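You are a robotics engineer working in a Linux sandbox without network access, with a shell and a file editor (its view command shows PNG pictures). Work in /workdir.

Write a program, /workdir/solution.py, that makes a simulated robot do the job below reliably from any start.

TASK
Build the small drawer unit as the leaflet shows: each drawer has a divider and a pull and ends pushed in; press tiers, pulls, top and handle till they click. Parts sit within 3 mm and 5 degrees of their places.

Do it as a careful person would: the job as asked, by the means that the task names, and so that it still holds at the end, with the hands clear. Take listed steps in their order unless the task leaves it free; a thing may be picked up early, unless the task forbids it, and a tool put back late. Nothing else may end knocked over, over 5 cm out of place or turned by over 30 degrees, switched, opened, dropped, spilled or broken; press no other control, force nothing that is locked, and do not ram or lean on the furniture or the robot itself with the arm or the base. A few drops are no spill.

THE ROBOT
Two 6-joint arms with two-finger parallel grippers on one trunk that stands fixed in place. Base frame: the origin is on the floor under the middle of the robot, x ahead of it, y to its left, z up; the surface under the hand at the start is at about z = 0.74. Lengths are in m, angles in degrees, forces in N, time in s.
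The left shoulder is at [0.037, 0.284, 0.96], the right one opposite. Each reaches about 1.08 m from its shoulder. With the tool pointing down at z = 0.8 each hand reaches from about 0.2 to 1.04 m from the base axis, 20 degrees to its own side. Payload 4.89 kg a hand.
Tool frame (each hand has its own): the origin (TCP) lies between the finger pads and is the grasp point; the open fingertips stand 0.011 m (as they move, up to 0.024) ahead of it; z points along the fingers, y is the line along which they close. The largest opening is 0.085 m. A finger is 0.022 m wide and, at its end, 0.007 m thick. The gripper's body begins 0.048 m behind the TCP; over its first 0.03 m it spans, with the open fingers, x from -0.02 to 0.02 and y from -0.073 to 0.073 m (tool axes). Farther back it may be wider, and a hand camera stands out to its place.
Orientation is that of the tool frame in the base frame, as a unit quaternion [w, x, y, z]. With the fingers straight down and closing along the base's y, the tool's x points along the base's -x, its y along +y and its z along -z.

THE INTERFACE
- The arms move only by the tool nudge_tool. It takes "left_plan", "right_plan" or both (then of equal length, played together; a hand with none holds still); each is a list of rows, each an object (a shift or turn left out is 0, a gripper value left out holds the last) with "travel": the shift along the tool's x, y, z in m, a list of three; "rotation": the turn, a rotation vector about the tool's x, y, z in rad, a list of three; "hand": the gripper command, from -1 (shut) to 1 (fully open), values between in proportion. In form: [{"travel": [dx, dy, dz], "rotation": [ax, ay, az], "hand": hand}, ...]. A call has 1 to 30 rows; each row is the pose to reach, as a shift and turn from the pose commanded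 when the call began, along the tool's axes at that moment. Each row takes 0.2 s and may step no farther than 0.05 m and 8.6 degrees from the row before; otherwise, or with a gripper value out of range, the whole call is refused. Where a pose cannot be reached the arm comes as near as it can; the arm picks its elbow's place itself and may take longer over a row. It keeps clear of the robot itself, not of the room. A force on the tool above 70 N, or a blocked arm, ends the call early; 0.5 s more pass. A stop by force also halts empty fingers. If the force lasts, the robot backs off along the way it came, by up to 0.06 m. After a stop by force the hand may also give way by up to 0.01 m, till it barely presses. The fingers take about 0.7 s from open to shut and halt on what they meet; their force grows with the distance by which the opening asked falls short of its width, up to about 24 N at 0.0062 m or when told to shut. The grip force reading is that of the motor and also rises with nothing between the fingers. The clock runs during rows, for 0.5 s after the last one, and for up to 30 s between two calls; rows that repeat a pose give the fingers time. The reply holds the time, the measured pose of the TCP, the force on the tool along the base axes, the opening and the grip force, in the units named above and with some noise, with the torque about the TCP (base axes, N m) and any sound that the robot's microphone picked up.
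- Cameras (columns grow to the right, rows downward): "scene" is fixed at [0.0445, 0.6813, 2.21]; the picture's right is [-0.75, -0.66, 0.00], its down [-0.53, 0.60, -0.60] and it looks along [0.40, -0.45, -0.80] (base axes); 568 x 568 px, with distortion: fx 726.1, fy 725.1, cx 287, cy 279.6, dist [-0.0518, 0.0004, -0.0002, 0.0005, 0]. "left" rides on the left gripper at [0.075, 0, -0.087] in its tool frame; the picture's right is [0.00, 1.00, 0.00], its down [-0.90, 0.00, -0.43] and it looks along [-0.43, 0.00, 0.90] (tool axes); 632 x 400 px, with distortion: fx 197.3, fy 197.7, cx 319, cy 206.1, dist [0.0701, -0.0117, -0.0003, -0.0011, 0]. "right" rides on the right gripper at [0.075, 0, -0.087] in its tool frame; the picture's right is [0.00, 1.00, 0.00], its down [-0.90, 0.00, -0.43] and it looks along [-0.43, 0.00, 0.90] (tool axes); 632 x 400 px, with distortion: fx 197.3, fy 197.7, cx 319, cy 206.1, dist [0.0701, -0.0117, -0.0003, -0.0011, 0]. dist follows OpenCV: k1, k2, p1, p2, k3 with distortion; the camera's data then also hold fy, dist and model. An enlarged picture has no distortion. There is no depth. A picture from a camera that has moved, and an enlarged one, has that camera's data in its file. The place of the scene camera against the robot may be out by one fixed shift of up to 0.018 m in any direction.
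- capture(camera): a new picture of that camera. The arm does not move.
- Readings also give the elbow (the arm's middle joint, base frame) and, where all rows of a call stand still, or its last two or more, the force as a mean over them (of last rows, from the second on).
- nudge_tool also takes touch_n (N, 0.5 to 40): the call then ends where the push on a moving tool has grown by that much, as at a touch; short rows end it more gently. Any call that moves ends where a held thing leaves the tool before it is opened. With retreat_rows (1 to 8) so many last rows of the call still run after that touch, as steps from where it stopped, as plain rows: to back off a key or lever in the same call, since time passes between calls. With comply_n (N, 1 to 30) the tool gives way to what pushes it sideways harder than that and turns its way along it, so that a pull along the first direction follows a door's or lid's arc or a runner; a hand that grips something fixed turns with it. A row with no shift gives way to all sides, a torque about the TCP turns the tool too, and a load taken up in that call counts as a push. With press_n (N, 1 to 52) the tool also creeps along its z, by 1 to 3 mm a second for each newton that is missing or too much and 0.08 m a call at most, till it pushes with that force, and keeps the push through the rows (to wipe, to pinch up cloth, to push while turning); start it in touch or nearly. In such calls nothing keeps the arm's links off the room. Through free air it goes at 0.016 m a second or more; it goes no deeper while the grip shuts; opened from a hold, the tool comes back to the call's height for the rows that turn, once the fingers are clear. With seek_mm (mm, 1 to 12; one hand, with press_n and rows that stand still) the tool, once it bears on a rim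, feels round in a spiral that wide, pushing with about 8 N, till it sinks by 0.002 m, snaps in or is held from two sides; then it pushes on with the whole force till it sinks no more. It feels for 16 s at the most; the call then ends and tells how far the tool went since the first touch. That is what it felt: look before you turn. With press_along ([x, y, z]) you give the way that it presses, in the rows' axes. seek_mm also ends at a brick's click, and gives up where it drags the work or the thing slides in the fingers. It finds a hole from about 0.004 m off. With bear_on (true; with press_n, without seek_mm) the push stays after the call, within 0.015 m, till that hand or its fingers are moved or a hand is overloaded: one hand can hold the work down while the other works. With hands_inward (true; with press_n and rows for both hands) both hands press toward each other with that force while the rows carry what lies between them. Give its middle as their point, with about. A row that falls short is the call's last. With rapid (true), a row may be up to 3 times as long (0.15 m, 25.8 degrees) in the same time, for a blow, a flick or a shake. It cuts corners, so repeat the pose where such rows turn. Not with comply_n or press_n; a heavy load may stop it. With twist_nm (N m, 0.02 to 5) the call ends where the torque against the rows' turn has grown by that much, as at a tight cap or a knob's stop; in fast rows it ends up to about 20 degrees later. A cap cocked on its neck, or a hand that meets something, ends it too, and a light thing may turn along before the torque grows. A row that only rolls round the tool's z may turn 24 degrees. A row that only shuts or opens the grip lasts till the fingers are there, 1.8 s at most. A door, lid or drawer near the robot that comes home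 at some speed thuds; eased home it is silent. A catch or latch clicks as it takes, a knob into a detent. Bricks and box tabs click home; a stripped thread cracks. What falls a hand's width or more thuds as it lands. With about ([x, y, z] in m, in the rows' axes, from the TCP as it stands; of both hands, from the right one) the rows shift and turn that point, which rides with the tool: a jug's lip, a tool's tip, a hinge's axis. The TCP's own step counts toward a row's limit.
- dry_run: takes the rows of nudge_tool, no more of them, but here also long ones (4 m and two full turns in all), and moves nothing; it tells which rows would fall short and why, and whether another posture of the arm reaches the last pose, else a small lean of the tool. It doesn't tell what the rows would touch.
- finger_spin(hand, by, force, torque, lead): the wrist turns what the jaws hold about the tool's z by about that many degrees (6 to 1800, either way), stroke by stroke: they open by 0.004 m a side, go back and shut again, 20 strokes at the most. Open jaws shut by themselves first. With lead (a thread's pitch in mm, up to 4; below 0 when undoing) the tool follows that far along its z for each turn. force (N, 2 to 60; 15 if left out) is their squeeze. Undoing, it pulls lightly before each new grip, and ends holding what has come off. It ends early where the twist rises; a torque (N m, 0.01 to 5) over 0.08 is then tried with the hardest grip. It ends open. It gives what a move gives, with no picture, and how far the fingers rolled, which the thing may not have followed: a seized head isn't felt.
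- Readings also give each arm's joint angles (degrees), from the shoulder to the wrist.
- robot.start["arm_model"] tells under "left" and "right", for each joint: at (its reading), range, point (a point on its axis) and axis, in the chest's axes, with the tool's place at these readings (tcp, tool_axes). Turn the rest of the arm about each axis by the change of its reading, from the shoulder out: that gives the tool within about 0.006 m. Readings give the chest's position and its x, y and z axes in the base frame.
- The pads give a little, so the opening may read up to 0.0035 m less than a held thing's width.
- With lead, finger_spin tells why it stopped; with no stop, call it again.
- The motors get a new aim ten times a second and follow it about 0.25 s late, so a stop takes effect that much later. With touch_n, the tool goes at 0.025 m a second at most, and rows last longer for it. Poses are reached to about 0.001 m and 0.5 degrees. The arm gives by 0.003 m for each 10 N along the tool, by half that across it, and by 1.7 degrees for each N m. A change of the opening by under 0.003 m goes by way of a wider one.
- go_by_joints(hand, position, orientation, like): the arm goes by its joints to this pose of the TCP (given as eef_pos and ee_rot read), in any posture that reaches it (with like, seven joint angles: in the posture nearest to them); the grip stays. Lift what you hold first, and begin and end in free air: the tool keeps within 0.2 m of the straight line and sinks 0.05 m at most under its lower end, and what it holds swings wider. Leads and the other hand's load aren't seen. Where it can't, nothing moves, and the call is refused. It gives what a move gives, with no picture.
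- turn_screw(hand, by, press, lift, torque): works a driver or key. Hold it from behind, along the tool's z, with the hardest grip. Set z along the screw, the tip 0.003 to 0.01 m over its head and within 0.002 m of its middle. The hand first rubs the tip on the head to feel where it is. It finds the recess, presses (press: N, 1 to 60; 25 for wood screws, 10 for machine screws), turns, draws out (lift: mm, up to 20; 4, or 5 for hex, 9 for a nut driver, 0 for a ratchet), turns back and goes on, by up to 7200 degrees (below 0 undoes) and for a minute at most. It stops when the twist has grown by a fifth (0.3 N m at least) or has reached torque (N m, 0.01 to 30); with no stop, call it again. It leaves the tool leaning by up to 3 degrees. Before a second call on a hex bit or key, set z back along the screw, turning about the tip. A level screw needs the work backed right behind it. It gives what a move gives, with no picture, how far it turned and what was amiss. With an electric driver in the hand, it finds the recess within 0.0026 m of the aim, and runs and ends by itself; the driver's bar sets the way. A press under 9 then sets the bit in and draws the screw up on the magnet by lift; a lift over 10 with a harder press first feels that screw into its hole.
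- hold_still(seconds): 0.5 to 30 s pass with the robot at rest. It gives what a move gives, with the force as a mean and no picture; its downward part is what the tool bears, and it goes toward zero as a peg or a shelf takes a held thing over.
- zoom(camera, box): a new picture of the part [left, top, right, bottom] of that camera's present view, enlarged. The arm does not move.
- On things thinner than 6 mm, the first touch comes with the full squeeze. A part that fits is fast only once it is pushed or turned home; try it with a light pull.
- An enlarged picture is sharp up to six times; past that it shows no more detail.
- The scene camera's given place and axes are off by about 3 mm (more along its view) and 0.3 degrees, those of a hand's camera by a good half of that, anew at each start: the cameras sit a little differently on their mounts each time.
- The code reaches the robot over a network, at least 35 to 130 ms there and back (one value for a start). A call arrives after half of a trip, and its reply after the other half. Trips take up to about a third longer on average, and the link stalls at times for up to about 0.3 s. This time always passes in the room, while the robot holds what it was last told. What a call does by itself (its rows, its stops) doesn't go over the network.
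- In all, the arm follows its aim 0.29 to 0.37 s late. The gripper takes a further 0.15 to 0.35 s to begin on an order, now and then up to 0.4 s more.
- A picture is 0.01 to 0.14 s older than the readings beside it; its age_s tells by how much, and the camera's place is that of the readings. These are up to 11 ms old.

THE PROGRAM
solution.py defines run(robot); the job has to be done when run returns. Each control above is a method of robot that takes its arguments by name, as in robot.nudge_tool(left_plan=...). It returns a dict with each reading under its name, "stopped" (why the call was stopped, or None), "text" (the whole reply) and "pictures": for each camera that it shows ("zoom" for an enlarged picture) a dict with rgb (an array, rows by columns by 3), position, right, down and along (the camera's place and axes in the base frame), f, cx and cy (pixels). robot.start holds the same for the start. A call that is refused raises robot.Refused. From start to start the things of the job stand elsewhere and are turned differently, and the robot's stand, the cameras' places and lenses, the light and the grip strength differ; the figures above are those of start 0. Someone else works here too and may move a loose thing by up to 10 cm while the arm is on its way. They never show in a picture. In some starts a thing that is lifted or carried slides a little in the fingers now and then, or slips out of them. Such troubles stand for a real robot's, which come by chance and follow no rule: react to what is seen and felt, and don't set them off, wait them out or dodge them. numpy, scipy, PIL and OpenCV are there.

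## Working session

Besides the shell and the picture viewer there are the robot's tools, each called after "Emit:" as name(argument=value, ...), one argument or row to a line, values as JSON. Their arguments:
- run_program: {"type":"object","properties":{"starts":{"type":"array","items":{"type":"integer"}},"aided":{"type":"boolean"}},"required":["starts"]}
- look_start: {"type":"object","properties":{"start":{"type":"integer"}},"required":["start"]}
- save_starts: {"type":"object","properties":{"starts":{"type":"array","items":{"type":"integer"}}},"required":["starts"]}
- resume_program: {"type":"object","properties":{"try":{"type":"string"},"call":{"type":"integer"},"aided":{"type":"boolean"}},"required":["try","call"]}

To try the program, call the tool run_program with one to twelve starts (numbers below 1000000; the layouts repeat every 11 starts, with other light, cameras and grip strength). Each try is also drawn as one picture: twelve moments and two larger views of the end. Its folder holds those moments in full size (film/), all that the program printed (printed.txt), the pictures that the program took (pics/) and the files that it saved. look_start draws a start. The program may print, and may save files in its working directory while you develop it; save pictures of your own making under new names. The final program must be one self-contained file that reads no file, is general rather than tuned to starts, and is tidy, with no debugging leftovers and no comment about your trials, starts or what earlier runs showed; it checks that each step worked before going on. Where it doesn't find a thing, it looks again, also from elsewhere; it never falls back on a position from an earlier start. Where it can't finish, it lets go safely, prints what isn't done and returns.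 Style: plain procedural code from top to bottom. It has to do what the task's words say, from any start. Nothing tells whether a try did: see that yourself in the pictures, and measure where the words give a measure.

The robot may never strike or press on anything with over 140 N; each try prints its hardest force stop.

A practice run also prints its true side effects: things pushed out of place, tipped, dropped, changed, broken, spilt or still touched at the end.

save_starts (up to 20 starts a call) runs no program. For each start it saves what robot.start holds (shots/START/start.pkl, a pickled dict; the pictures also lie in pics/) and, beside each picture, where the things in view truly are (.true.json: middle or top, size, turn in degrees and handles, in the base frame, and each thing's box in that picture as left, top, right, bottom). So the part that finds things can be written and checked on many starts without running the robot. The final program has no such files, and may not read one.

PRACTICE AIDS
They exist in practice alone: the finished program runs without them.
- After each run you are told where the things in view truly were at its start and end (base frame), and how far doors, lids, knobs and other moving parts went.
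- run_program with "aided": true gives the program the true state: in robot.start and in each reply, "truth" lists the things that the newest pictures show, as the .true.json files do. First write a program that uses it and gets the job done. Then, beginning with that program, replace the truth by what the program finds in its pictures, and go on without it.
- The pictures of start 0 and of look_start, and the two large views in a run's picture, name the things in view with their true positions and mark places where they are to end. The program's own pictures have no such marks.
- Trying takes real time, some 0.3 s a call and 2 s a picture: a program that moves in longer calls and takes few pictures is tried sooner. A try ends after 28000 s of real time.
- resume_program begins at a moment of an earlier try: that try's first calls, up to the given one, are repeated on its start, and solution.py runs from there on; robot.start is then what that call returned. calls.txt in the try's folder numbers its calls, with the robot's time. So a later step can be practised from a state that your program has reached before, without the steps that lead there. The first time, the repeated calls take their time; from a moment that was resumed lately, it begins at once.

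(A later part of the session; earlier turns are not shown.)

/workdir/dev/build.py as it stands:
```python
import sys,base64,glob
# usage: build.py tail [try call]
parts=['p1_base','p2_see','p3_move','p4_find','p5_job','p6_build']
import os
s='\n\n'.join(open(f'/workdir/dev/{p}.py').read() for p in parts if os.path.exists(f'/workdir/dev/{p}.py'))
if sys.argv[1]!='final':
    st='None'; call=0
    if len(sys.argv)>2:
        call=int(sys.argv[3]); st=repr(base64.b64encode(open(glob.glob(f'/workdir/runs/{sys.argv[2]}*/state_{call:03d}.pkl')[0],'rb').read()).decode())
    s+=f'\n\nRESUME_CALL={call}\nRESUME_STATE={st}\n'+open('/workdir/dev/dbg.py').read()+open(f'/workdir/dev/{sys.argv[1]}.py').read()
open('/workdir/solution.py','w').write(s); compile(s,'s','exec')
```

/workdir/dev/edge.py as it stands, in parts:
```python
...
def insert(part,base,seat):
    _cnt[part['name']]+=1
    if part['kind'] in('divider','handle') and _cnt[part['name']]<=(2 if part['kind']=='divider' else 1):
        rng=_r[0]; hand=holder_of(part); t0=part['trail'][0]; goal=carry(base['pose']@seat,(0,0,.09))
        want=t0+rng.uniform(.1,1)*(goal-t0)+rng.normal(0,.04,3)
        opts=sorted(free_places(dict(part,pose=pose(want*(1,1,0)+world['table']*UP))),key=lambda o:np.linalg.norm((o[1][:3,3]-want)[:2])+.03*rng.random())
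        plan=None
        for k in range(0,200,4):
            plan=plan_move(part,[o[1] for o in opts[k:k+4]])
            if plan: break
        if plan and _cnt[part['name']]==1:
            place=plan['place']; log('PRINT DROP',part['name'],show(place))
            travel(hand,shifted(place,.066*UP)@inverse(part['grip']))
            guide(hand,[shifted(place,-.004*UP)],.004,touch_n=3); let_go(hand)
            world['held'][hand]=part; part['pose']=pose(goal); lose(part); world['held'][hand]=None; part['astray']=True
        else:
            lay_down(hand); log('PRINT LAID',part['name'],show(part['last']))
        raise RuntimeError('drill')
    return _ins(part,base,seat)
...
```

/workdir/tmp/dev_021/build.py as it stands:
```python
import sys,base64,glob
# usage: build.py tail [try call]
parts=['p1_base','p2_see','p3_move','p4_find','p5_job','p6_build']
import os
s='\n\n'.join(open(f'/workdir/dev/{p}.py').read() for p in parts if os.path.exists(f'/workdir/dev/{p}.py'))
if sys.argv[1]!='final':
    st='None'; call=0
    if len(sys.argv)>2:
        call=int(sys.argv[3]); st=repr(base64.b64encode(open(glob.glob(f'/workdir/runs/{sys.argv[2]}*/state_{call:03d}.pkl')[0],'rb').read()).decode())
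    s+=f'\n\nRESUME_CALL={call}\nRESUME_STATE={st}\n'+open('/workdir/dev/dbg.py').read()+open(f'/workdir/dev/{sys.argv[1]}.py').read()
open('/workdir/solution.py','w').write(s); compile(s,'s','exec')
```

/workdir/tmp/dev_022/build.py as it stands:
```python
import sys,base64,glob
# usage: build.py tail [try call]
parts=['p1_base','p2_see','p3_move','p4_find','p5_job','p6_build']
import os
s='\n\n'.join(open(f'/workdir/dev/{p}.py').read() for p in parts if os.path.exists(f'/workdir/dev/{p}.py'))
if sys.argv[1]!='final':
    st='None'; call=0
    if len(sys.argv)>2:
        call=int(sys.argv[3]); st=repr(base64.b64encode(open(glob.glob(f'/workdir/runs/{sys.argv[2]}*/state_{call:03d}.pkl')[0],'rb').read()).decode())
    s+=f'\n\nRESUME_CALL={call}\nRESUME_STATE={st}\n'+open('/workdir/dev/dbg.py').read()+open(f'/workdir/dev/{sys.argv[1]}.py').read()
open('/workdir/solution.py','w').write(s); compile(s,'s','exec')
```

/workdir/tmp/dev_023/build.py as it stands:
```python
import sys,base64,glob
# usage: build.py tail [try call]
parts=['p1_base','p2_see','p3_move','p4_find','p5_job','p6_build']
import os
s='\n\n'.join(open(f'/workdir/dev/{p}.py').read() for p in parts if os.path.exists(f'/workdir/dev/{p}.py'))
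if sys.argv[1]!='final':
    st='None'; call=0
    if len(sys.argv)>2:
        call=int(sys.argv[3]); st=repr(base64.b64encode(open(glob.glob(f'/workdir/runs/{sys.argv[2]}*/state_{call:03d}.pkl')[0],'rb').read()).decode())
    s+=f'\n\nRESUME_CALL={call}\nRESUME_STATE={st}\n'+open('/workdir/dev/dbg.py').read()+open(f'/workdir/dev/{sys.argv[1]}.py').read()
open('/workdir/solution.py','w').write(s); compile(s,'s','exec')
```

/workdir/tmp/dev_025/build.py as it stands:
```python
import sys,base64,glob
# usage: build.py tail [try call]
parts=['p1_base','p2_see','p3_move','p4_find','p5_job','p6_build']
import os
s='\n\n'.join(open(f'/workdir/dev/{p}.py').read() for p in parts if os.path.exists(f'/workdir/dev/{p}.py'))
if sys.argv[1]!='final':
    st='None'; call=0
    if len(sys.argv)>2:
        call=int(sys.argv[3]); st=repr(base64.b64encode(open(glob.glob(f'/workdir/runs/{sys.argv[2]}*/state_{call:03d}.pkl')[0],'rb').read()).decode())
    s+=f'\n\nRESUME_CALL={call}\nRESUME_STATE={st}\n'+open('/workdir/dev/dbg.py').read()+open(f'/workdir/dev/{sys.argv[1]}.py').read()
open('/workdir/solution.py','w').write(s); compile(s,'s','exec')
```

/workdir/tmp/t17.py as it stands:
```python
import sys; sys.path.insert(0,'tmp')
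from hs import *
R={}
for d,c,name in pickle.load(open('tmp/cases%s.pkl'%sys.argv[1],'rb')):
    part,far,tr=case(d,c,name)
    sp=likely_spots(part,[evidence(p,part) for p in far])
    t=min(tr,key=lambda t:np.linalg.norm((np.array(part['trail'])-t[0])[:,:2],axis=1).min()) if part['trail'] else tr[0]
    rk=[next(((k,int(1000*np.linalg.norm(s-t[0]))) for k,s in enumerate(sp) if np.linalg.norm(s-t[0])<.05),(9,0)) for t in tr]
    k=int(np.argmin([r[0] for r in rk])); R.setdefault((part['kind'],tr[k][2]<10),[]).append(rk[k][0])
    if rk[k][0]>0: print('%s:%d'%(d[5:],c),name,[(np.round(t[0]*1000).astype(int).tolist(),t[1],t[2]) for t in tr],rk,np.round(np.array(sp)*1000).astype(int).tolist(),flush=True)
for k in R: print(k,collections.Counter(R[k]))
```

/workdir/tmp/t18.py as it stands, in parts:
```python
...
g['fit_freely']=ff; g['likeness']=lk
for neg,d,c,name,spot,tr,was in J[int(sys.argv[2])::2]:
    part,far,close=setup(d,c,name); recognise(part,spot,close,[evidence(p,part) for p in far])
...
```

```bash
cd /workdir && sed -i 's/for neg,d,c,name,spot,tr,was in J\[int(sys.argv\[2\])::2\]:/if len(sys.argv)>3: J=[j for j in J if "%s:%d"%(j[1][-2:],j[2]) in sys.argv[3:]]\nfor neg,d,c,name,spot,tr,was in J[int(sys.argv[2])::2]:/' tmp/t18.py && for k in 0 1; do python tmp/t18.py 031 $k 41:115 49:115 49:164 40:181 40:634 42:510 49:505 42:350 39:150 46:150 45:660 & done | cut -c1-160; wait; python tmp/t17.py 031 | cut -c1-250
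```

```text
116 48
POS 031_start42:350 divider 1 rej err 46 e0.51 c0.84 lk0.51 [728. 199. 766.] [ 0.52 -0.05  0.86] [([749.0, 239.0, 755.0], -60.0, 0)]
116 48
POS 031_start39:150 divider 1 acc err 0 e0.63 c0.87 lk0.93 [849. 130. 741.] [-0.    1.    0.07] [([797.0, 118.0, 744.0], -2.0, 95), ([849.0, 130.0, 741.0], -14.
POS 031_start46:150 divider 2 acc err 0 e0.78 c0.88 lk1.93 [781. 180. 755.] [-0. -0.  1.] [([781.0, 180.0, 755.0], 0.0, 0)]
POS 031_start45:660 handle acc err 1 e0.72 c0.90 lk1.68 [855.  76. 761.] [-0.    0.02  1.  ] [([856.0, 76.0, 760.0], 120.0, 0)]
NEG 031_start40:634 divider 2 acc err 999 e0.57 c0.84 lk1.73 [1086.  542.  852.] [-0.13  0.68 -0.72] []
NEG 031_start40:181 divider 2 rej err 999 e0.58 c0.86 lk1.54 [1076.  458.  759.] [-0.    0.01  1.  ] []
NEG 031_start42:510 divider 1 acc err 1 e0.78 c0.76 lk1.61 [708.  74. 754.] [ 0.   -0.01  1.  ] [([708.0, 74.0, 755.0], 0.0, 0)]
NEG 031_start41:115 divider 1 acc err 999 e0.76 c0.81 lk1.28 [812. -90. 754.] [-0.    0.01 -1.  ] []
NEG 031_start49:164 divider 2 acc err 1 e0.74 c0.70 lk1.07 [840. 134. 755.] [ 0.01  0.01 -1.  ] [([839.0, 134.0, 755.0], 0.0, 0), ([840.0, 30.0, 755.0], -60.0, 
NEG 031_start49:115 divider 3 rej err 999 e0.53 c0.61 lk1.36 [1025.  124.  755.] [ 0.    0.69 -0.72] []
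NEG 031_start49:505 divider 3 rej err 999 e0.63 c0.74 lk1.45 [1031.   24.  751.] [ 0.    0.71 -0.7 ] []
031_start39:102 divider 3 [([841, 120, 755], -30.0, 0)] [(1, 19)] [[690, 35, 743], [825, 130, 757], [755, 155, 743], [725, -20, 743]]
031_start40:148 divider 2 [([843, 270, 755], 0.0, 0)] [(1, 14)] [[690, 0, 742], [855, 265, 749], [840, 175, 763], [735, 145, 742]]
031_start40:315 divider 3 [([843, 270, 755], 0.0, 0), ([825, 135, 755], -30.0, 0)] [(9, 0), (2, 18)] [[770, -50, 756], [695, 5, 784], [810, 145, 756], [760, 55, 798]]
031_start41:304 divider 2 [([780, 120, 755], -150.0, 0)] [(2, 28)] [[800, -65, 755], [840, 50, 790], [805, 125, 741], [750, -10, 783]]
031_start42:102 divider 3 [([708, 74, 755], 0.0, 0)] [(1, 18)] [[680, -50, 743], [725, 70, 750], [600, -30, 757], [755, 155, 743]]
031_start42:485 divider 1 [([704, 192, 755], -150.0, 0), ([708, 74, 755], 0.0, 0)] [(9, 0), (2, 18)] [[730, -110, 764], [770, 0, 792], [725, 70, 750], [685, -55, 785]]
031_start43:101 divider 1 [([855, -15, 755], 0.0, 0)] [(2, 15)] [[670, -45, 743], [690, 55, 743], [840, -15, 750], [750, 85, 743]]
031_start45:104 divider 2 [([781, 90, 755], -30.0, 0)] [(1, 12)] [[690, -30, 743], [770, 95, 757], [800, 225, 743], [730, 165, 743]]
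031_start45:171 divider 2 [([815, 127, 755], -120.0, 0)] [(1, 17)] [[690, -30, 743], [825, 140, 750], [805, 230, 743], [820, 490, 799]]
031_start46:674 handle [([780, 60, 760], -180.0, 0)] [(2, 26)] [[755, -90, 743], [760, -5, 743], [760, 60, 743], [815, -110, 820]]
031_start49:91 divider 3 [([840, 30, 755], -60.0, 0)] [(3, 11)] [[690, -65, 743], [790, 110, 743], [735, -115, 743], [835, 40, 757]]
031_start49:481 divider 3 [([705, 242, 755], -57.0, 0)] [(9, 0)] [[785, -5, 785], [695, -70, 785], [790, 100, 743], [770, -115, 785]]
('divider', True) Counter({0: 22, 1: 5, 2: 4, 3: 1, 9: 1})
('divider', False) Counter({0: 17})
('tier', True) Counter({0: 1})
('handle', True) Counter({0: 2, 2: 1})
('pull', True) Counter({0: 3})
```

```bash
cd /workdir && python - <<'E'
import sys; sys.path.insert(0,'dev'); from sub import *
sub('edge.py',"_cnt[part['name']]<=(2 if part['kind']=='divider' else 1):","_cnt[part['name']]<=1 and _r[0].random()<.75:")
sub('edge.py',"if plan and _cnt[part['name']]==1:","if plan and rng.random()<.8:")
E
python dev/build.py edge; df -h /workdir | tail -1; du -sh runs
```

```text
/dev/vda        252G  5.4G   76G   7% /
3.7G	runs
```

Emit:
run_program(
  starts=[39,40,41,42,43,46,49,48],
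  aided=true,
)

```text
start 39: the program ran to its end; ended at 1095 s after 510 calls; force stops 0; side effects: none; picture: runs/032_start39/film.png
truly, at the start (base frame, m): grey tier middle [0.883, -0.127, 0.765], turned -99.0 degrees; frosted drawer middle [0.708, -0.289, 0.758], turned -81.0 degrees; drawer divider middle [0.838, 0.203, 0.761], turned -80.0 degrees; frosted drawer middle [0.851, -0.435, 0.758], turned 81.0 degrees; drawer divider middle [0.873, 0.209, 0.761], turned -80.0 degrees; frosted drawer middle [0.923, -0.285, 0.758], turned -93.0 degrees; drawer divider middle [0.907, 0.215, 0.761], turned -80.0 degrees; purple tier middle [0.715, 0.07, 0.765], turned 73.0 degrees; yellow tier middle [0.702, -0.115, 0.765], turned 61.0 degrees; top tray middle [0.953, 0.031, 0.748], turned -95.0 degrees; carry handle middle [0.944, 0.221, 0.767], turned -80.0 degrees; drawer pull middle [0.996, -0.368, 0.749], turned 169.0 degrees; drawer pull middle [0.722, -0.445, 0.749], turned -28.0 degrees; drawer pull middle [0.661, -0.384, 0.749], turned 141.0 degrees; boxwood sprig middle [0.667, 0.387, 0.771], turned -90.0 degrees; boxwood sprig middle [0.721, 0.387, 0.771], turned -90.0 degrees
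truly, at the end (base frame, m): grey tier middle [0.752, 0.038, 0.765], turned -90.0 degrees; frosted drawer middle [0.751, 0.038, 0.805], turned -90.0 degrees; drawer divider middle [0.763, 0.038, 0.849], turned -90.0 degrees; frosted drawer middle [0.751, 0.038, 0.849], turned -90.0 degrees; drawer divider middle [0.761, 0.037, 0.761], turned -90.0 degrees; frosted drawer middle [0.749, 0.037, 0.761], turned -90.0 degrees; drawer divider middle [0.763, 0.038, 0.805], turned -90.0 degrees; purple tier middle [0.752, 0.038, 0.809], turned -90.0 degrees; yellow tier middle [0.752, 0.038, 0.853], turned -90.0 degrees; top tray middle [0.752, 0.038, 0.881], turned -90.0 degrees; carry handle middle [0.752, 0.038, 0.897], turned -90.0 degrees; drawer pull middle [0.681, 0.038, 0.859], turned -91.0 degrees; drawer pull middle [0.681, 0.038, 0.814], turned -90.0 degrees; drawer pull middle [0.679, 0.038, 0.77], turned -90.0 degrees; boxwood sprig middle [0.667, 0.387, 0.771], turned -90.0 degrees; yellow grass sprig middle [0.667, 0.453, 0.771], turned -90.0 degrees
Trouble: drill
Trouble: drill
Trouble: drill
Trouble: the fingers did not close on the pull 2
Trouble: the pull 3 has been moved
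Trouble: the pull 3 has been moved
Trouble: drill
Done.

start 40: the program ran to its end; ended at 817 s after 401 calls; force stops 0; side effects: none; picture: runs/032_start40/film.png
truly, at the start (base frame, m): grey tier middle [0.868, -0.141, 0.765], turned -90.0 degrees; frosted drawer middle [0.702, -0.116, 0.758], turned 92.0 degrees; drawer divider middle [0.866, 0.197, 0.761], turned -75.0 degrees; frosted drawer middle [0.699, -0.423, 0.758], turned -100.0 degrees; drawer divider middle [0.9, 0.206, 0.761], turned -75.0 degrees; frosted drawer middle [0.872, -0.3, 0.758], turned 84.0 degrees; drawer divider middle [0.934, 0.215, 0.761], turned -75.0 degrees; purple tier middle [0.709, 0.198, 0.765], turned -94.0 degrees; yellow tier middle [0.728, 0.04, 0.765], turned -86.0 degrees; top tray middle [0.908, 0.035, 0.748], turned 32.0 degrees; carry handle middle [0.969, 0.225, 0.767], turned -75.0 degrees; drawer pull middle [0.921, -0.388, 0.749], turned -170.0 degrees; drawer pull middle [0.715, -0.331, 0.749], turned -167.0 degrees; drawer pull middle [1.001, -0.216, 0.749], turned -104.0 degrees; boxwood sprig middle [0.667, 0.387, 0.771], turned -90.0 degrees; boxwood sprig middle [0.721, 0.387, 0.771], turned -90.0 degrees
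truly, at the end (base frame, m): grey tier middle [0.751, 0.008, 0.765], turned -90.0 degrees; frosted drawer middle [0.749, 0.007, 0.805], turned -90.0 degrees; drawer divider middle [0.761, 0.008, 0.761], turned -90.0 degrees; frosted drawer middle [0.749, 0.008, 0.761], turned -90.0 degrees; drawer divider middle [0.761, 0.007, 0.805], turned -90.0 degrees; frosted drawer middle [0.75, 0.007, 0.849], turned -90.0 degrees; drawer divider middle [0.761, 0.007, 0.849], turned -90.0 degrees; purple tier middle [0.751, 0.008, 0.809], turned -90.0 degrees; yellow tier middle [0.751, 0.008, 0.853], turned -90.0 degrees; top tray middle [0.751, 0.008, 0.881], turned 90.0 degrees; carry handle middle [0.751, 0.008, 0.897], turned -90.0 degrees; drawer pull middle [0.679, 0.007, 0.814], turned -90.0 degrees; drawer pull middle [0.679, 0.008, 0.77], turned -90.0 degrees; drawer pull middle [0.68, 0.007, 0.859], turned -91.0 degrees; boxwood sprig middle [0.667, 0.387, 0.771], turned -90.0 degrees; yellow grass sprig middle [0.667, 0.453, 0.771], turned -90.0 degrees
Trouble: the yellow tier is not where it was
Trouble: drill
Trouble: drill
Trouble: drill
Done.

start 41: the program ran to its end; ended at 1122 s after 530 calls; force stops 0; side effects: none; picture: runs/032_start41/film.png
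truly, at the start (base frame, m): grey tier middle [0.896, -0.17, 0.765], turned -91.0 degrees; frosted drawer middle [0.737, -0.243, 0.758], turned 80.0 degrees; drawer divider middle [0.865, 0.135, 0.761], turned -99.0 degrees; frosted drawer middle [0.713, -0.485, 0.758], turned 174.0 degrees; drawer divider middle [0.9, 0.13, 0.761], turned -99.0 degrees; frosted drawer middle [0.952, -0.324, 0.758], turned 8.0 degrees; drawer divider middle [0.934, 0.124, 0.761], turned -99.0 degrees; purple tier middle [0.742, 0.206, 0.765], turned 113.0 degrees; yellow tier middle [0.754, -0.026, 0.765], turned 80.0 degrees; top tray middle [1.015, -0.015, 0.748], turned -5.0 degrees; carry handle middle [0.971, 0.119, 0.767], turned -99.0 degrees; drawer pull middle [0.875, -0.47, 0.749], turned 69.0 degrees; drawer pull middle [0.886, -0.524, 0.749], turned -125.0 degrees; drawer pull middle [0.85, -0.368, 0.749], turned 53.0 degrees; thumb nut middle [0.717, 0.57, 0.75], turned -180.0 degrees; yellow grass sprig middle [0.717, 0.403, 0.771], turned -90.0 degrees
truly, at the end (base frame, m): grey tier middle [0.789, 0.001, 0.765], turned -90.0 degrees; frosted drawer middle [0.787, 0.001, 0.805], turned -90.0 degrees; frosted drawer middle [0.787, 0.001, 0.761], turned -90.0 degrees; frosted drawer middle [0.787, 0.001, 0.849], turned -90.0 degrees; purple tier middle [0.789, 0.001, 0.809], turned -90.0 degrees; yellow tier middle [0.789, 0.001, 0.853], turned -90.0 degrees; top tray middle [0.789, 0.001, 0.881], turned 90.0 degrees; carry handle middle [0.789, 0.001, 0.897], turned -90.0 degrees; drawer pull middle [0.717, 0.001, 0.814], turned -89.0 degrees; drawer pull middle [0.717, 0.0, 0.77], turned -90.0 degrees; drawer pull middle [0.717, 0.0, 0.859], turned -90.0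 degrees; yellow grass sprig middle [0.717, 0.403, 0.771], turned -90.0 degrees; boxwood sprig middle [0.717, 0.337, 0.771], turned -90.0 degrees; purple flower sprig middle [0.771, 0.403, 0.771], turned -90.0 degrees; boxwood sprig middle [0.771, 0.337, 0.771], turned -90.0 degrees; white flower sprig middle [0.825, 0.403, 0.771], turned -90.0 degrees
Trouble: the right hand was stopped on its way: stopped in row 2 (right hand): the held thing left 
Trouble: drill
Trouble: the purple tier could not be lifted
Trouble: drill
Trouble: drill
Trouble: no divider is to be seen
Trouble: drill
Done.

start 42: the program ran to its end; ended at 991 s after 473 calls; force stops 0; side effects: none; picture: runs/032_start42/film.png
truly, at the start (base frame, m): grey tier middle [0.873, -0.124, 0.765], turned -85.0 degrees; frosted drawer middle [0.668, -0.256, 0.758], turned 174.0 degrees; drawer divider middle [0.81, 0.227, 0.761], turned -79.0 degrees; frosted drawer middle [0.775, -0.413, 0.758], turned -114.0 degrees; drawer divider middle [0.844, 0.233, 0.761], turned -79.0 degrees; frosted drawer middle [0.947, -0.266, 0.758], turned -93.0 degrees; drawer divider middle [0.879, 0.24, 0.761], turned -79.0 degrees; purple tier middle [0.678, 0.179, 0.765], turned 26.0 degrees; yellow tier middle [0.688, -0.097, 0.765], turned 4.0 degrees; top tray middle [0.867, 0.05, 0.748], turned -151.0 degrees; carry handle middle [0.924, 0.238, 0.776], turned -100.0 degrees; drawer pull middle [1.123, -0.372, 0.749], turned 34.0 degrees; drawer pull middle [0.972, -0.399, 0.749], turned 47.0 degrees; drawer pull middle [0.844, -0.3, 0.749], turned -72.0 degrees; boxwood sprig middle [0.667, 0.387, 0.771], turned -90.0 degrees; boxwood sprig middle [0.721, 0.387, 0.771], turned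 -90.0 degrees
truly, at the end (base frame, m): grey tier middle [0.741, -0.033, 0.765], turned -91.0 degrees; frosted drawer middle [0.739, -0.033, 0.849], turned -91.0 degrees; drawer divider middle [0.751, -0.033, 0.805], turned 89.0 degrees; frosted drawer middle [0.739, -0.033, 0.805], turned -91.0 degrees; drawer divider middle [0.751, -0.033, 0.849], turned -91.0 degrees; frosted drawer middle [0.739, -0.033, 0.761], turned -91.0 degrees; drawer divider middle [0.751, -0.033, 0.761], turned -91.0 degrees; purple tier middle [0.741, -0.033, 0.809], turned -91.0 degrees; yellow tier middle [0.741, -0.033, 0.853], turned -91.0 degrees; top tray middle [0.741, -0.033, 0.881], turned -91.0 degrees; carry handle middle [0.741, -0.033, 0.897], turned -91.0 degrees; drawer pull middle [0.67, -0.032, 0.859], turned -91.0 degrees; drawer pull middle [0.669, -0.032, 0.814], turned -91.0 degrees; drawer pull middle [0.67, -0.032, 0.77], turned -90.0 degrees; boxwood sprig middle [0.667, 0.387, 0.771], turned -90.0 degrees; yellow grass sprig middle [0.667, 0.453, 0.771], turned -90.0 degrees
Trouble: the drawer 2 is not where it was
Trouble: drill
Trouble: drill
Trouble: drill
Done.

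start 43: the program ran to its end; ended at 1019 s after 490 calls; force stops 0; side effects: none; picture: runs/032_start43/film.png
truly, at the start (base frame, m): grey tier middle [0.866, -0.099, 0.765], turned -98.0 degrees; frosted drawer middle [0.69, -0.251, 0.758], turned -84.0 degrees; drawer divider middle [0.83, 0.212, 0.761], turned -95.0 degrees; frosted drawer middle [0.745, -0.392, 0.758], turned -168.0 degrees; drawer divider middle [0.865, 0.209, 0.761], turned -95.0 degrees; frosted drawer middle [0.903, -0.292, 0.758], turned 147.0 degrees; drawer divider middle [0.9, 0.206, 0.761], turned -95.0 degrees; purple tier middle [0.7, 0.127, 0.765], turned 111.0 degrees; yellow tier middle [0.69, -0.045, 0.765], turned 83.0 degrees; top tray middle [0.873, 0.062, 0.748], turned -95.0 degrees; carry handle middle [0.937, 0.203, 0.767], turned -95.0 degrees; drawer pull middle [0.693, -0.159, 0.749], turned 168.0 degrees; drawer pull middle [0.93, -0.433, 0.749], turned 172.0 degrees; drawer pull middle [1.024, -0.471, 0.749], turned -156.0 degrees; boxwood sprig middle [0.667, 0.387, 0.771], turned -90.0 degrees; boxwood sprig middle [0.721, 0.387, 0.771], turned -90.0 degrees
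truly, at the end (base frame, m): grey tier middle [0.732, -0.041, 0.765], turned -89.0 degrees; frosted drawer middle [0.73, -0.041, 0.761], turned -89.0 degrees; drawer divider middle [0.743, -0.041, 0.805], turned -89.0 degrees; frosted drawer middle [0.731, -0.042, 0.805], turned -89.0 degrees; drawer divider middle [0.742, -0.04, 0.761], turned -89.0 degrees; frosted drawer middle [0.731, -0.041, 0.849], turned -89.0 degrees; drawer divider middle [0.743, -0.041, 0.849], turned -89.0 degrees; purple tier middle [0.732, -0.041, 0.809], turned -89.0 degrees; yellow tier middle [0.732, -0.041, 0.853], turned -89.0 degrees; top tray middle [0.732, -0.041, 0.881], turned -89.0 degrees; carry handle middle [0.732, -0.041, 0.897], turned -89.0 degrees; drawer pull middle [0.661, -0.042, 0.859], turned -89.0 degrees; drawer pull middle [0.66, -0.042, 0.77], turned -89.0 degrees; drawer pull middle [0.661, -0.042, 0.814], turned -89.0 degrees; boxwood sprig middle [0.667, 0.387, 0.771], turned -90.0 degrees; yellow grass sprig middle [0.667, 0.453, 0.771], turned -90.0 degrees
Trouble: drill
Trouble: drill
Trouble: drill
Trouble: the pull 1 is not where it was
Done.

start 46: the program ran to its end; ended at 1460 s after 716 calls; force stops 0; side effects: none; picture: runs/032_start46/film.png
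truly, at the start (base frame, m): grey tier middle [0.803, -0.102, 0.765], turned 172.0 degrees; frosted drawer middle [0.752, -0.294, 0.758], turned 40.0 degrees; drawer divider middle [0.868, 0.234, 0.761], turned -83.0 degrees; frosted drawer middle [0.752, -0.448, 0.758], turned -74.0 degrees; drawer divider middle [0.903, 0.238, 0.761], turned -83.0 degrees; frosted drawer middle [0.964, -0.106, 0.758], turned 113.0 degrees; drawer divider middle [0.937, 0.242, 0.761], turned -83.0 degrees; purple tier middle [0.748, 0.268, 0.765], turned -168.0 degrees; yellow tier middle [0.778, 0.097, 0.765], turned -86.0 degrees; top tray middle [0.989, 0.061, 0.748], turned -100.0 degrees; carry handle middle [0.974, 0.247, 0.767], turned -83.0 degrees; drawer pull middle [0.879, -0.226, 0.749], turned 53.0 degrees; drawer pull middle [0.96, -0.258, 0.749], turned 125.0 degrees; drawer pull middle [0.866, -0.311, 0.749], turned 149.0 degrees; boxwood sprig middle [0.717, 0.387, 0.771], turned -90.0 degrees; boxwood sprig middle [0.771, 0.387, 0.771], turned -90.0 degrees
truly, at the end (base frame, m): grey tier middle [0.795, -0.04, 0.765], turned -90.0 degrees; frosted drawer middle [0.775, -0.168, 0.761], turned -89.0 degrees; drawer divider middle [0.804, -0.04, 0.761], turned 90.0 degrees; frosted drawer middle [0.792, -0.04, 0.761], turned -90.0 degrees; drawer divider middle [0.787, -0.169, 0.761], turned -89.0 degrees; frosted drawer middle [0.775, -0.167, 0.805], turned -89.0 degrees; drawer divider middle [0.787, -0.167, 0.805], turned -89.0 degrees; purple tier middle [0.777, -0.168, 0.765], turned -89.0 degrees; yellow tier middle [0.777, -0.168, 0.809], turned -89.0 degrees; top tray middle [0.777, -0.168, 0.836], turned -89.0 degrees; carry handle middle [0.777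, -0.168, 0.853], turned -89.0 degrees; drawer pull middle [0.705, -0.169, 0.77], turned -90.0 degrees; drawer pull middle [0.705, -0.168, 0.814], turned -89.0 degrees; drawer pull middle [0.723, -0.04, 0.77], turned -90.0 degrees; boxwood sprig middle [0.717, 0.387, 0.771], turned -90.0 degrees; yellow grass sprig middle [0.717, 0.453, 0.771], turned -90.0 degrees
Trouble: drill
Trouble: drill
Trouble: the divider 2 could not be lifted
Trouble: drill
Trouble: the top tray could not be lifted
Trouble: the right hand could not give way
Trouble: drill
Trouble: the handle does not sit right
Trouble: the top tray is not where it was
Trouble: no handle is to be seen
Trouble: no handle is to be seen
Trouble: no handle is to be seen
Not done: handle, pushing the drawers in

start 49: the program ran to its end; ended at 1045 s after 490 calls; force stops 0; side effects: none; picture: runs/032_start49/film.png
truly, at the start (base frame, m): grey tier middle [0.701, -0.099, 0.765], turned -75.0 degrees; frosted drawer middle [0.689, -0.264, 0.758], turned -91.0 degrees; drawer divider middle [0.84, 0.255, 0.761], turned -109.0 degrees; frosted drawer middle [0.73, -0.409, 0.758], turned -93.0 degrees; drawer divider middle [0.874, 0.244, 0.761], turned -109.0 degrees; frosted drawer middle [0.922, -0.136, 0.758], turned -104.0 degrees; drawer divider middle [0.907, 0.232, 0.761], turned -109.0 degrees; purple tier middle [0.702, 0.262, 0.765], turned 124.0 degrees; yellow tier middle [0.711, 0.077, 0.765], turned -88.0 degrees; top tray middle [0.917, 0.053, 0.748], turned 27.0 degrees; carry handle middle [0.942, 0.22, 0.767], turned -109.0 degrees; drawer pull middle [0.857, -0.347, 0.749], turned -113.0 degrees; drawer pull middle [0.986, -0.263, 0.749], turned 68.0 degrees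; drawer pull middle [0.897, -0.282, 0.749], turned -148.0 degrees; boxwood sprig middle [0.667, 0.387, 0.771], turned -90.0 degrees; boxwood sprig middle [0.721, 0.387, 0.771], turned -90.0 degrees
truly, at the end (base frame, m): grey tier middle [0.751, -0.06, 0.765], turned -90.0 degrees; frosted drawer middle [0.75, -0.059, 0.761], turned -90.0 degrees; drawer divider middle [0.762, -0.06, 0.805], turned -90.0 degrees; frosted drawer middle [0.75, -0.06, 0.805], turned -90.0 degrees; drawer divider middle [0.762, -0.06, 0.849], turned -90.0 degrees; frosted drawer middle [0.75, -0.06, 0.849], turned -90.0 degrees; drawer divider middle [0.762, -0.059, 0.761], turned -90.0 degrees; purple tier middle [0.751, -0.06, 0.809], turned -90.0 degrees; yellow tier middle [0.751, -0.06, 0.853], turned -90.0 degrees; top tray middle [0.751, -0.06, 0.881], turned 90.0 degrees; carry handle middle [0.751, -0.06, 0.897], turned -90.0 degrees; drawer pull middle [0.68, -0.059, 0.77], turned -90.0 degrees; drawer pull middle [0.68, -0.06, 0.859], turned -90.0 degrees; drawer pull middle [0.68, -0.06, 0.814], turned -90.0 degrees; boxwood sprig middle [0.667, 0.387, 0.771], turned -90.0 degrees; yellow grass sprig middle [0.667, 0.453, 0.771], turned -90.0 degrees
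Trouble: drill
Trouble: drill
Trouble: the drawer 2 is not where it was
Trouble: drill
Trouble: the right hand was stopped on its way: stopped in row 17 (right hand): the held thing left
Done.

start 48: the program ran to its end; ended at 935 s after 491 calls; force stops 0; side effects: none; picture: runs/032_start48/film.png
truly, at the start (base frame, m): grey tier middle [0.915, -0.143, 0.765], turned -105.0 degrees; frosted drawer middle [0.705, -0.256, 0.758], turned -28.0 degrees; drawer divider middle [0.867, 0.235, 0.761], turned -105.0 degrees; frosted drawer middle [0.777, -0.422, 0.758], turned -6.0 degrees; drawer divider middle [0.901, 0.226, 0.761], turned -105.0 degrees; frosted drawer middle [0.915, -0.284, 0.758], turned -86.0 degrees; drawer divider middle [0.935, 0.217, 0.761], turned -105.0 degrees; purple tier middle [0.698, 0.131, 0.765], turned -22.0 degrees; yellow tier middle [0.692, -0.075, 0.765], turned 39.0 degrees; top tray middle [0.895, 0.028, 0.748], turned 173.0 degrees; carry handle middle [0.981, 0.22, 0.776], turned -136.0 degrees; drawer pull middle [1.066, -0.31, 0.749], turned -92.0 degrees; drawer pull middle [0.898, -0.397, 0.749], turned 56.0 degrees; drawer pull middle [0.664, -0.466, 0.749], turned -36.0 degrees; yellow grass sprig middle [0.667, 0.453, 0.771], turned -90.0 degrees; thumb nut middle [0.667, 0.62, 0.75], turned 180.0 degrees
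truly, at the end (base frame, m): grey tier middle [0.751, -0.034, 0.765], turned -91.0 degrees; frosted drawer middle [0.75, -0.033, 0.805], turned -91.0 degrees; frosted drawer middle [0.75, -0.034, 0.849], turned -91.0 degrees; frosted drawer middle [0.75, -0.034, 0.761], turned -91.0 degrees; purple tier middle [0.751, -0.034, 0.809], turned -91.0 degrees; yellow tier middle [0.751, -0.034, 0.853], turned -91.0 degrees; top tray middle [0.751, -0.034, 0.881], turned -91.0 degrees; carry handle middle [0.751, -0.034, 0.897], turned -92.0 degrees; drawer pull middle [0.68, -0.032, 0.859], turned -91.0 degrees; drawer pull middle [0.68, -0.032, 0.814], turned -91.0 degrees; drawer pull middle [0.68, -0.032, 0.77], turned -91.0 degrees; boxwood sprig middle [0.667, 0.387, 0.771], turned -90.0 degrees; yellow grass sprig middle [0.667, 0.453, 0.771], turned -90.0 degrees; boxwood sprig middle [0.721, 0.387, 0.771], turned -90.0 degrees; purple flower sprig middle [0.721, 0.453, 0.771], turned -90.0 degrees; yellow grass sprig middle [0.775, 0.387, 0.771], turned -90.0 degrees
Trouble: the yellow tier is not where it was
Trouble: drill
Trouble: drill
Trouble: the divider 2 is not where it was
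Trouble: the divider 2 is not where it was
Trouble: the divider 2 is not where it was
Trouble: the divider 2 is not where it was
Trouble: the divider 2 is not where it was
Trouble: the divider 2 is not where it was
Done.
```

```bash
cd /workdir; python tmp/sum.py 032_start46 | cut -c1-260 | tail -22; n=$(grep -n "top tray could not be lifted" runs/032_start46/log.txt | head -1 | cut -d: -f1); grep -n "could not give way\|does not sit right\|DROP handle\|LAID handle" runs/032_start46/log.txt
```

```text
@206 take_stock None n0 e0.79 c0.85  lost['divider 2']
@265 drawer [drawer 3 r t10 w2.4] n1 e0.73 c0.98  down[825, -210]
@277 drawer [drawer 3 r t0 w2.4] n2 e0.60 c0.69  off[-0.0, -0.5, 1.3, 0.17, -0.01, -0.18]
@296 pull [pull 3 r t15 w24] n1 e0.56 c0.76  SLID[-1.1, 0.2, -0.5, 0.15, 1.78, 0.63] snap off[-0.3, -0.3, 1.2, -0.5, -0.56, 0.36]
@311 divider [divider 3 l t10 w2.9] n1 e0.88 c0.92  !DROP divider 3 [870.0, 90.0, 739.9, 0.0, 0.0, -60.0] !Trouble: drill
@321 take_stock None n0 e0.51 c0.32  lost['divider 3']
@360 divider [divider 3 l t5 w2.9] n1 e0.66 c0.69  off[-0.2, 1.0, 0.2, 2.23, 0.09, 0.19]
@375 top tray [top tray l t20 w3] n0 e0.81 c0.90  #380STOP:stopped in row 8 (left hand): the held thing left the tool; the commanded pose is now !Trouble: the top tray could not be lifted
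@380 take_stock None n0 e0.80 c0.95  lost['top tray']
@403 top tray [top tray l t20 w3] n0 e0.84 c0.90  #409STOP:stopped in row 2 (left hand): the held thing left the tool; the commanded pose is now !Trouble: the right hand could not give way
@409 take_stock None n0 e0.79 c0.95  lost['top tray']
@448 handle [handle l t15 w71.4] n1 e0.81 c0.87  !DROP handle [900.0, 150.0, 739.9, -0.0, -0.0, -150.0] !Trouble: drill
@457 take_stock None n0 e0.80 c0.99  lost['handle']
@479 handle [handle l t5 w71.4] n1 e0.56 c0.75  snap, pop off[0.4, -0.0, 1.6, 0.62, 0.39, 0.21] PRESS off[-0.3, 0.0, 1.9, -0.33, -0.2, 0.05] !Trouble: the handle does not sit right
@510 take_stock None n0   lost[]
@524 handle [handle r t0 w71.4] n0 e0.19 c0.55  SLID[1.6, 0.3, 0.5, 0.22, -2.9, 0.27] !Trouble: the top tray is not where it was
@534 take_stock None n1 e0.37 c0.52  lost['handle']
@598 handle n0   !Trouble: no handle is to be seen
@598 take_stock None n0 e0.00 c0.00  lost['handle']
@656 handle n0   !Trouble: no handle is to be seen
@656 take_stock None n0 e0.30 c0.48  lost['handle'] pop
@714 handle n0   !Trouble: no handle is to be seen !Not done: handle, pushing the drawers in
661:PRINT Trouble: the right hand could not give way
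727:PRINT DROP handle [900.0, 150.0, 739.9, -0.0, -0.0, -150.0]
807:PRINT Trouble: the handle does not sit right
```

```bash
cd /workdir && python tmp/sum.py 032_start48 | cut -c1-220 | tail -34
```

```text
## 032_start48 == end real 1222
@0 take_stock None n0   lost[]
@21 grey tier [yellow tier l t0 w3] n0 e0.10 c0.27  down[705, 285] !Trouble: the yellow tier is not where it was
@23 take_stock None n0   lost[]
@37 grey tier [yellow tier l t0 w3] n1 e0.72 c0.87  down[705, 285] SLID[2.7, 0.2, -1.5, 0.01, -0.05, 0.14]
@49 grey tier [grey tier r t0 w3] n1 e0.70 c0.91  down[740, -30]
@61 drawer [drawer 1 r t0 w2.4] n2 e0.53 c0.67  ok
@93 divider [divider 2 l t0 w2.9] n1 e0.82 c0.89  !DROP divider 2 [780.0, 105.0, 739.8, -0.0, -0.0, -120.0] !Trouble: drill
@103 take_stock None n0 e0.78 c0.65  lost['divider 2']
@126 divider [divider 1 l t0 w2.9] n1 e0.83 c0.88  !DROP divider 1 [795.0, 225.0, 739.8, -0.0, -0.0, -120.0] !Trouble: drill
@136 take_stock None n0 e0.47 c0.40  lost['divider 1']
@174 divider [divider 2 l t0 w2.9] n0 e0.83 c0.16  !Trouble: the divider 2 is not where it was
@177 take_stock None n0   lost[]
@191 divider [divider 1 l t0 w2.9] n1 e0.59 c0.43  off[0.3, -1.3, 0.2, -2.54, -0.06, 0.03]
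@221 drawer [drawer 2 r t0 w2.4] n2 e0.55 c0.59  ok
@239 pull [pull 2 r t0 w24] n2 e0.57 c0.59  snap ok
@257 divider [divider 2 l t0 w2.9] n0 e0.88 c0.17  !Trouble: the divider 2 is not where it was
@260 take_stock None n0   lost[]
@274 divider [divider 2 l t0 w2.9] n0 e0.86 c0.21  !Trouble: the divider 2 is not where it was
@276 take_stock None n0   lost[]
@290 divider [divider 2 l t0 w2.9] n0 e0.74 c0.17  !Trouble: the divider 2 is not where it was
@292 take_stock None n0   lost[]
@306 divider [divider 2 l t0 w2.9] n0 e0.85 c0.20  !Trouble: the divider 2 is not where it was
@308 take_stock None n0   lost[]
@322 divider [divider 2 l t0 w2.9] n0 e0.85 c0.21  !Trouble: the divider 2 is not where it was
@324 take_stock None n0   lost[]
@338 divider [divider 2 r t5 w2.9] n1 e0.49 c0.52  off[0.2, 1.1, 0.5, 1.99, -0.07, -0.05]
@354 yellow tier [yellow tier l t0 w3] n1 e0.69 c0.47  ok PRESS snap ok
@378 drawer [drawer 3 r t0 w2.4] n2 e0.62 c0.67  ok
@411 divider [divider 3 l t5 w2.9] n1 e0.63 c0.81  off[0.5, 1.3, 0.3, 1.89, 0.12, -0.27]
@427 top tray [top tray l t5 w3] n1 e0.74 c0.64  off[0.4, 0.1, 1.6, -0.14, 0.04, 0.12] PRESS snap ok
@452 handle [handle l t20 w71.4] n1 e0.64 c0.62  snap ok out[0.6, 1.1, 3.3]
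@452 push_in ('drawer 3', [0.3, -4.3, 3.0, 0.0, 0.0, 0. n0  
@452 push_in ('drawer 2', [0.1, -2.1, 3.0, 0.0, 0.0, 0. n0 e0.53 c0.69  out[1.1, 0.7, 0.3] !Done.
```

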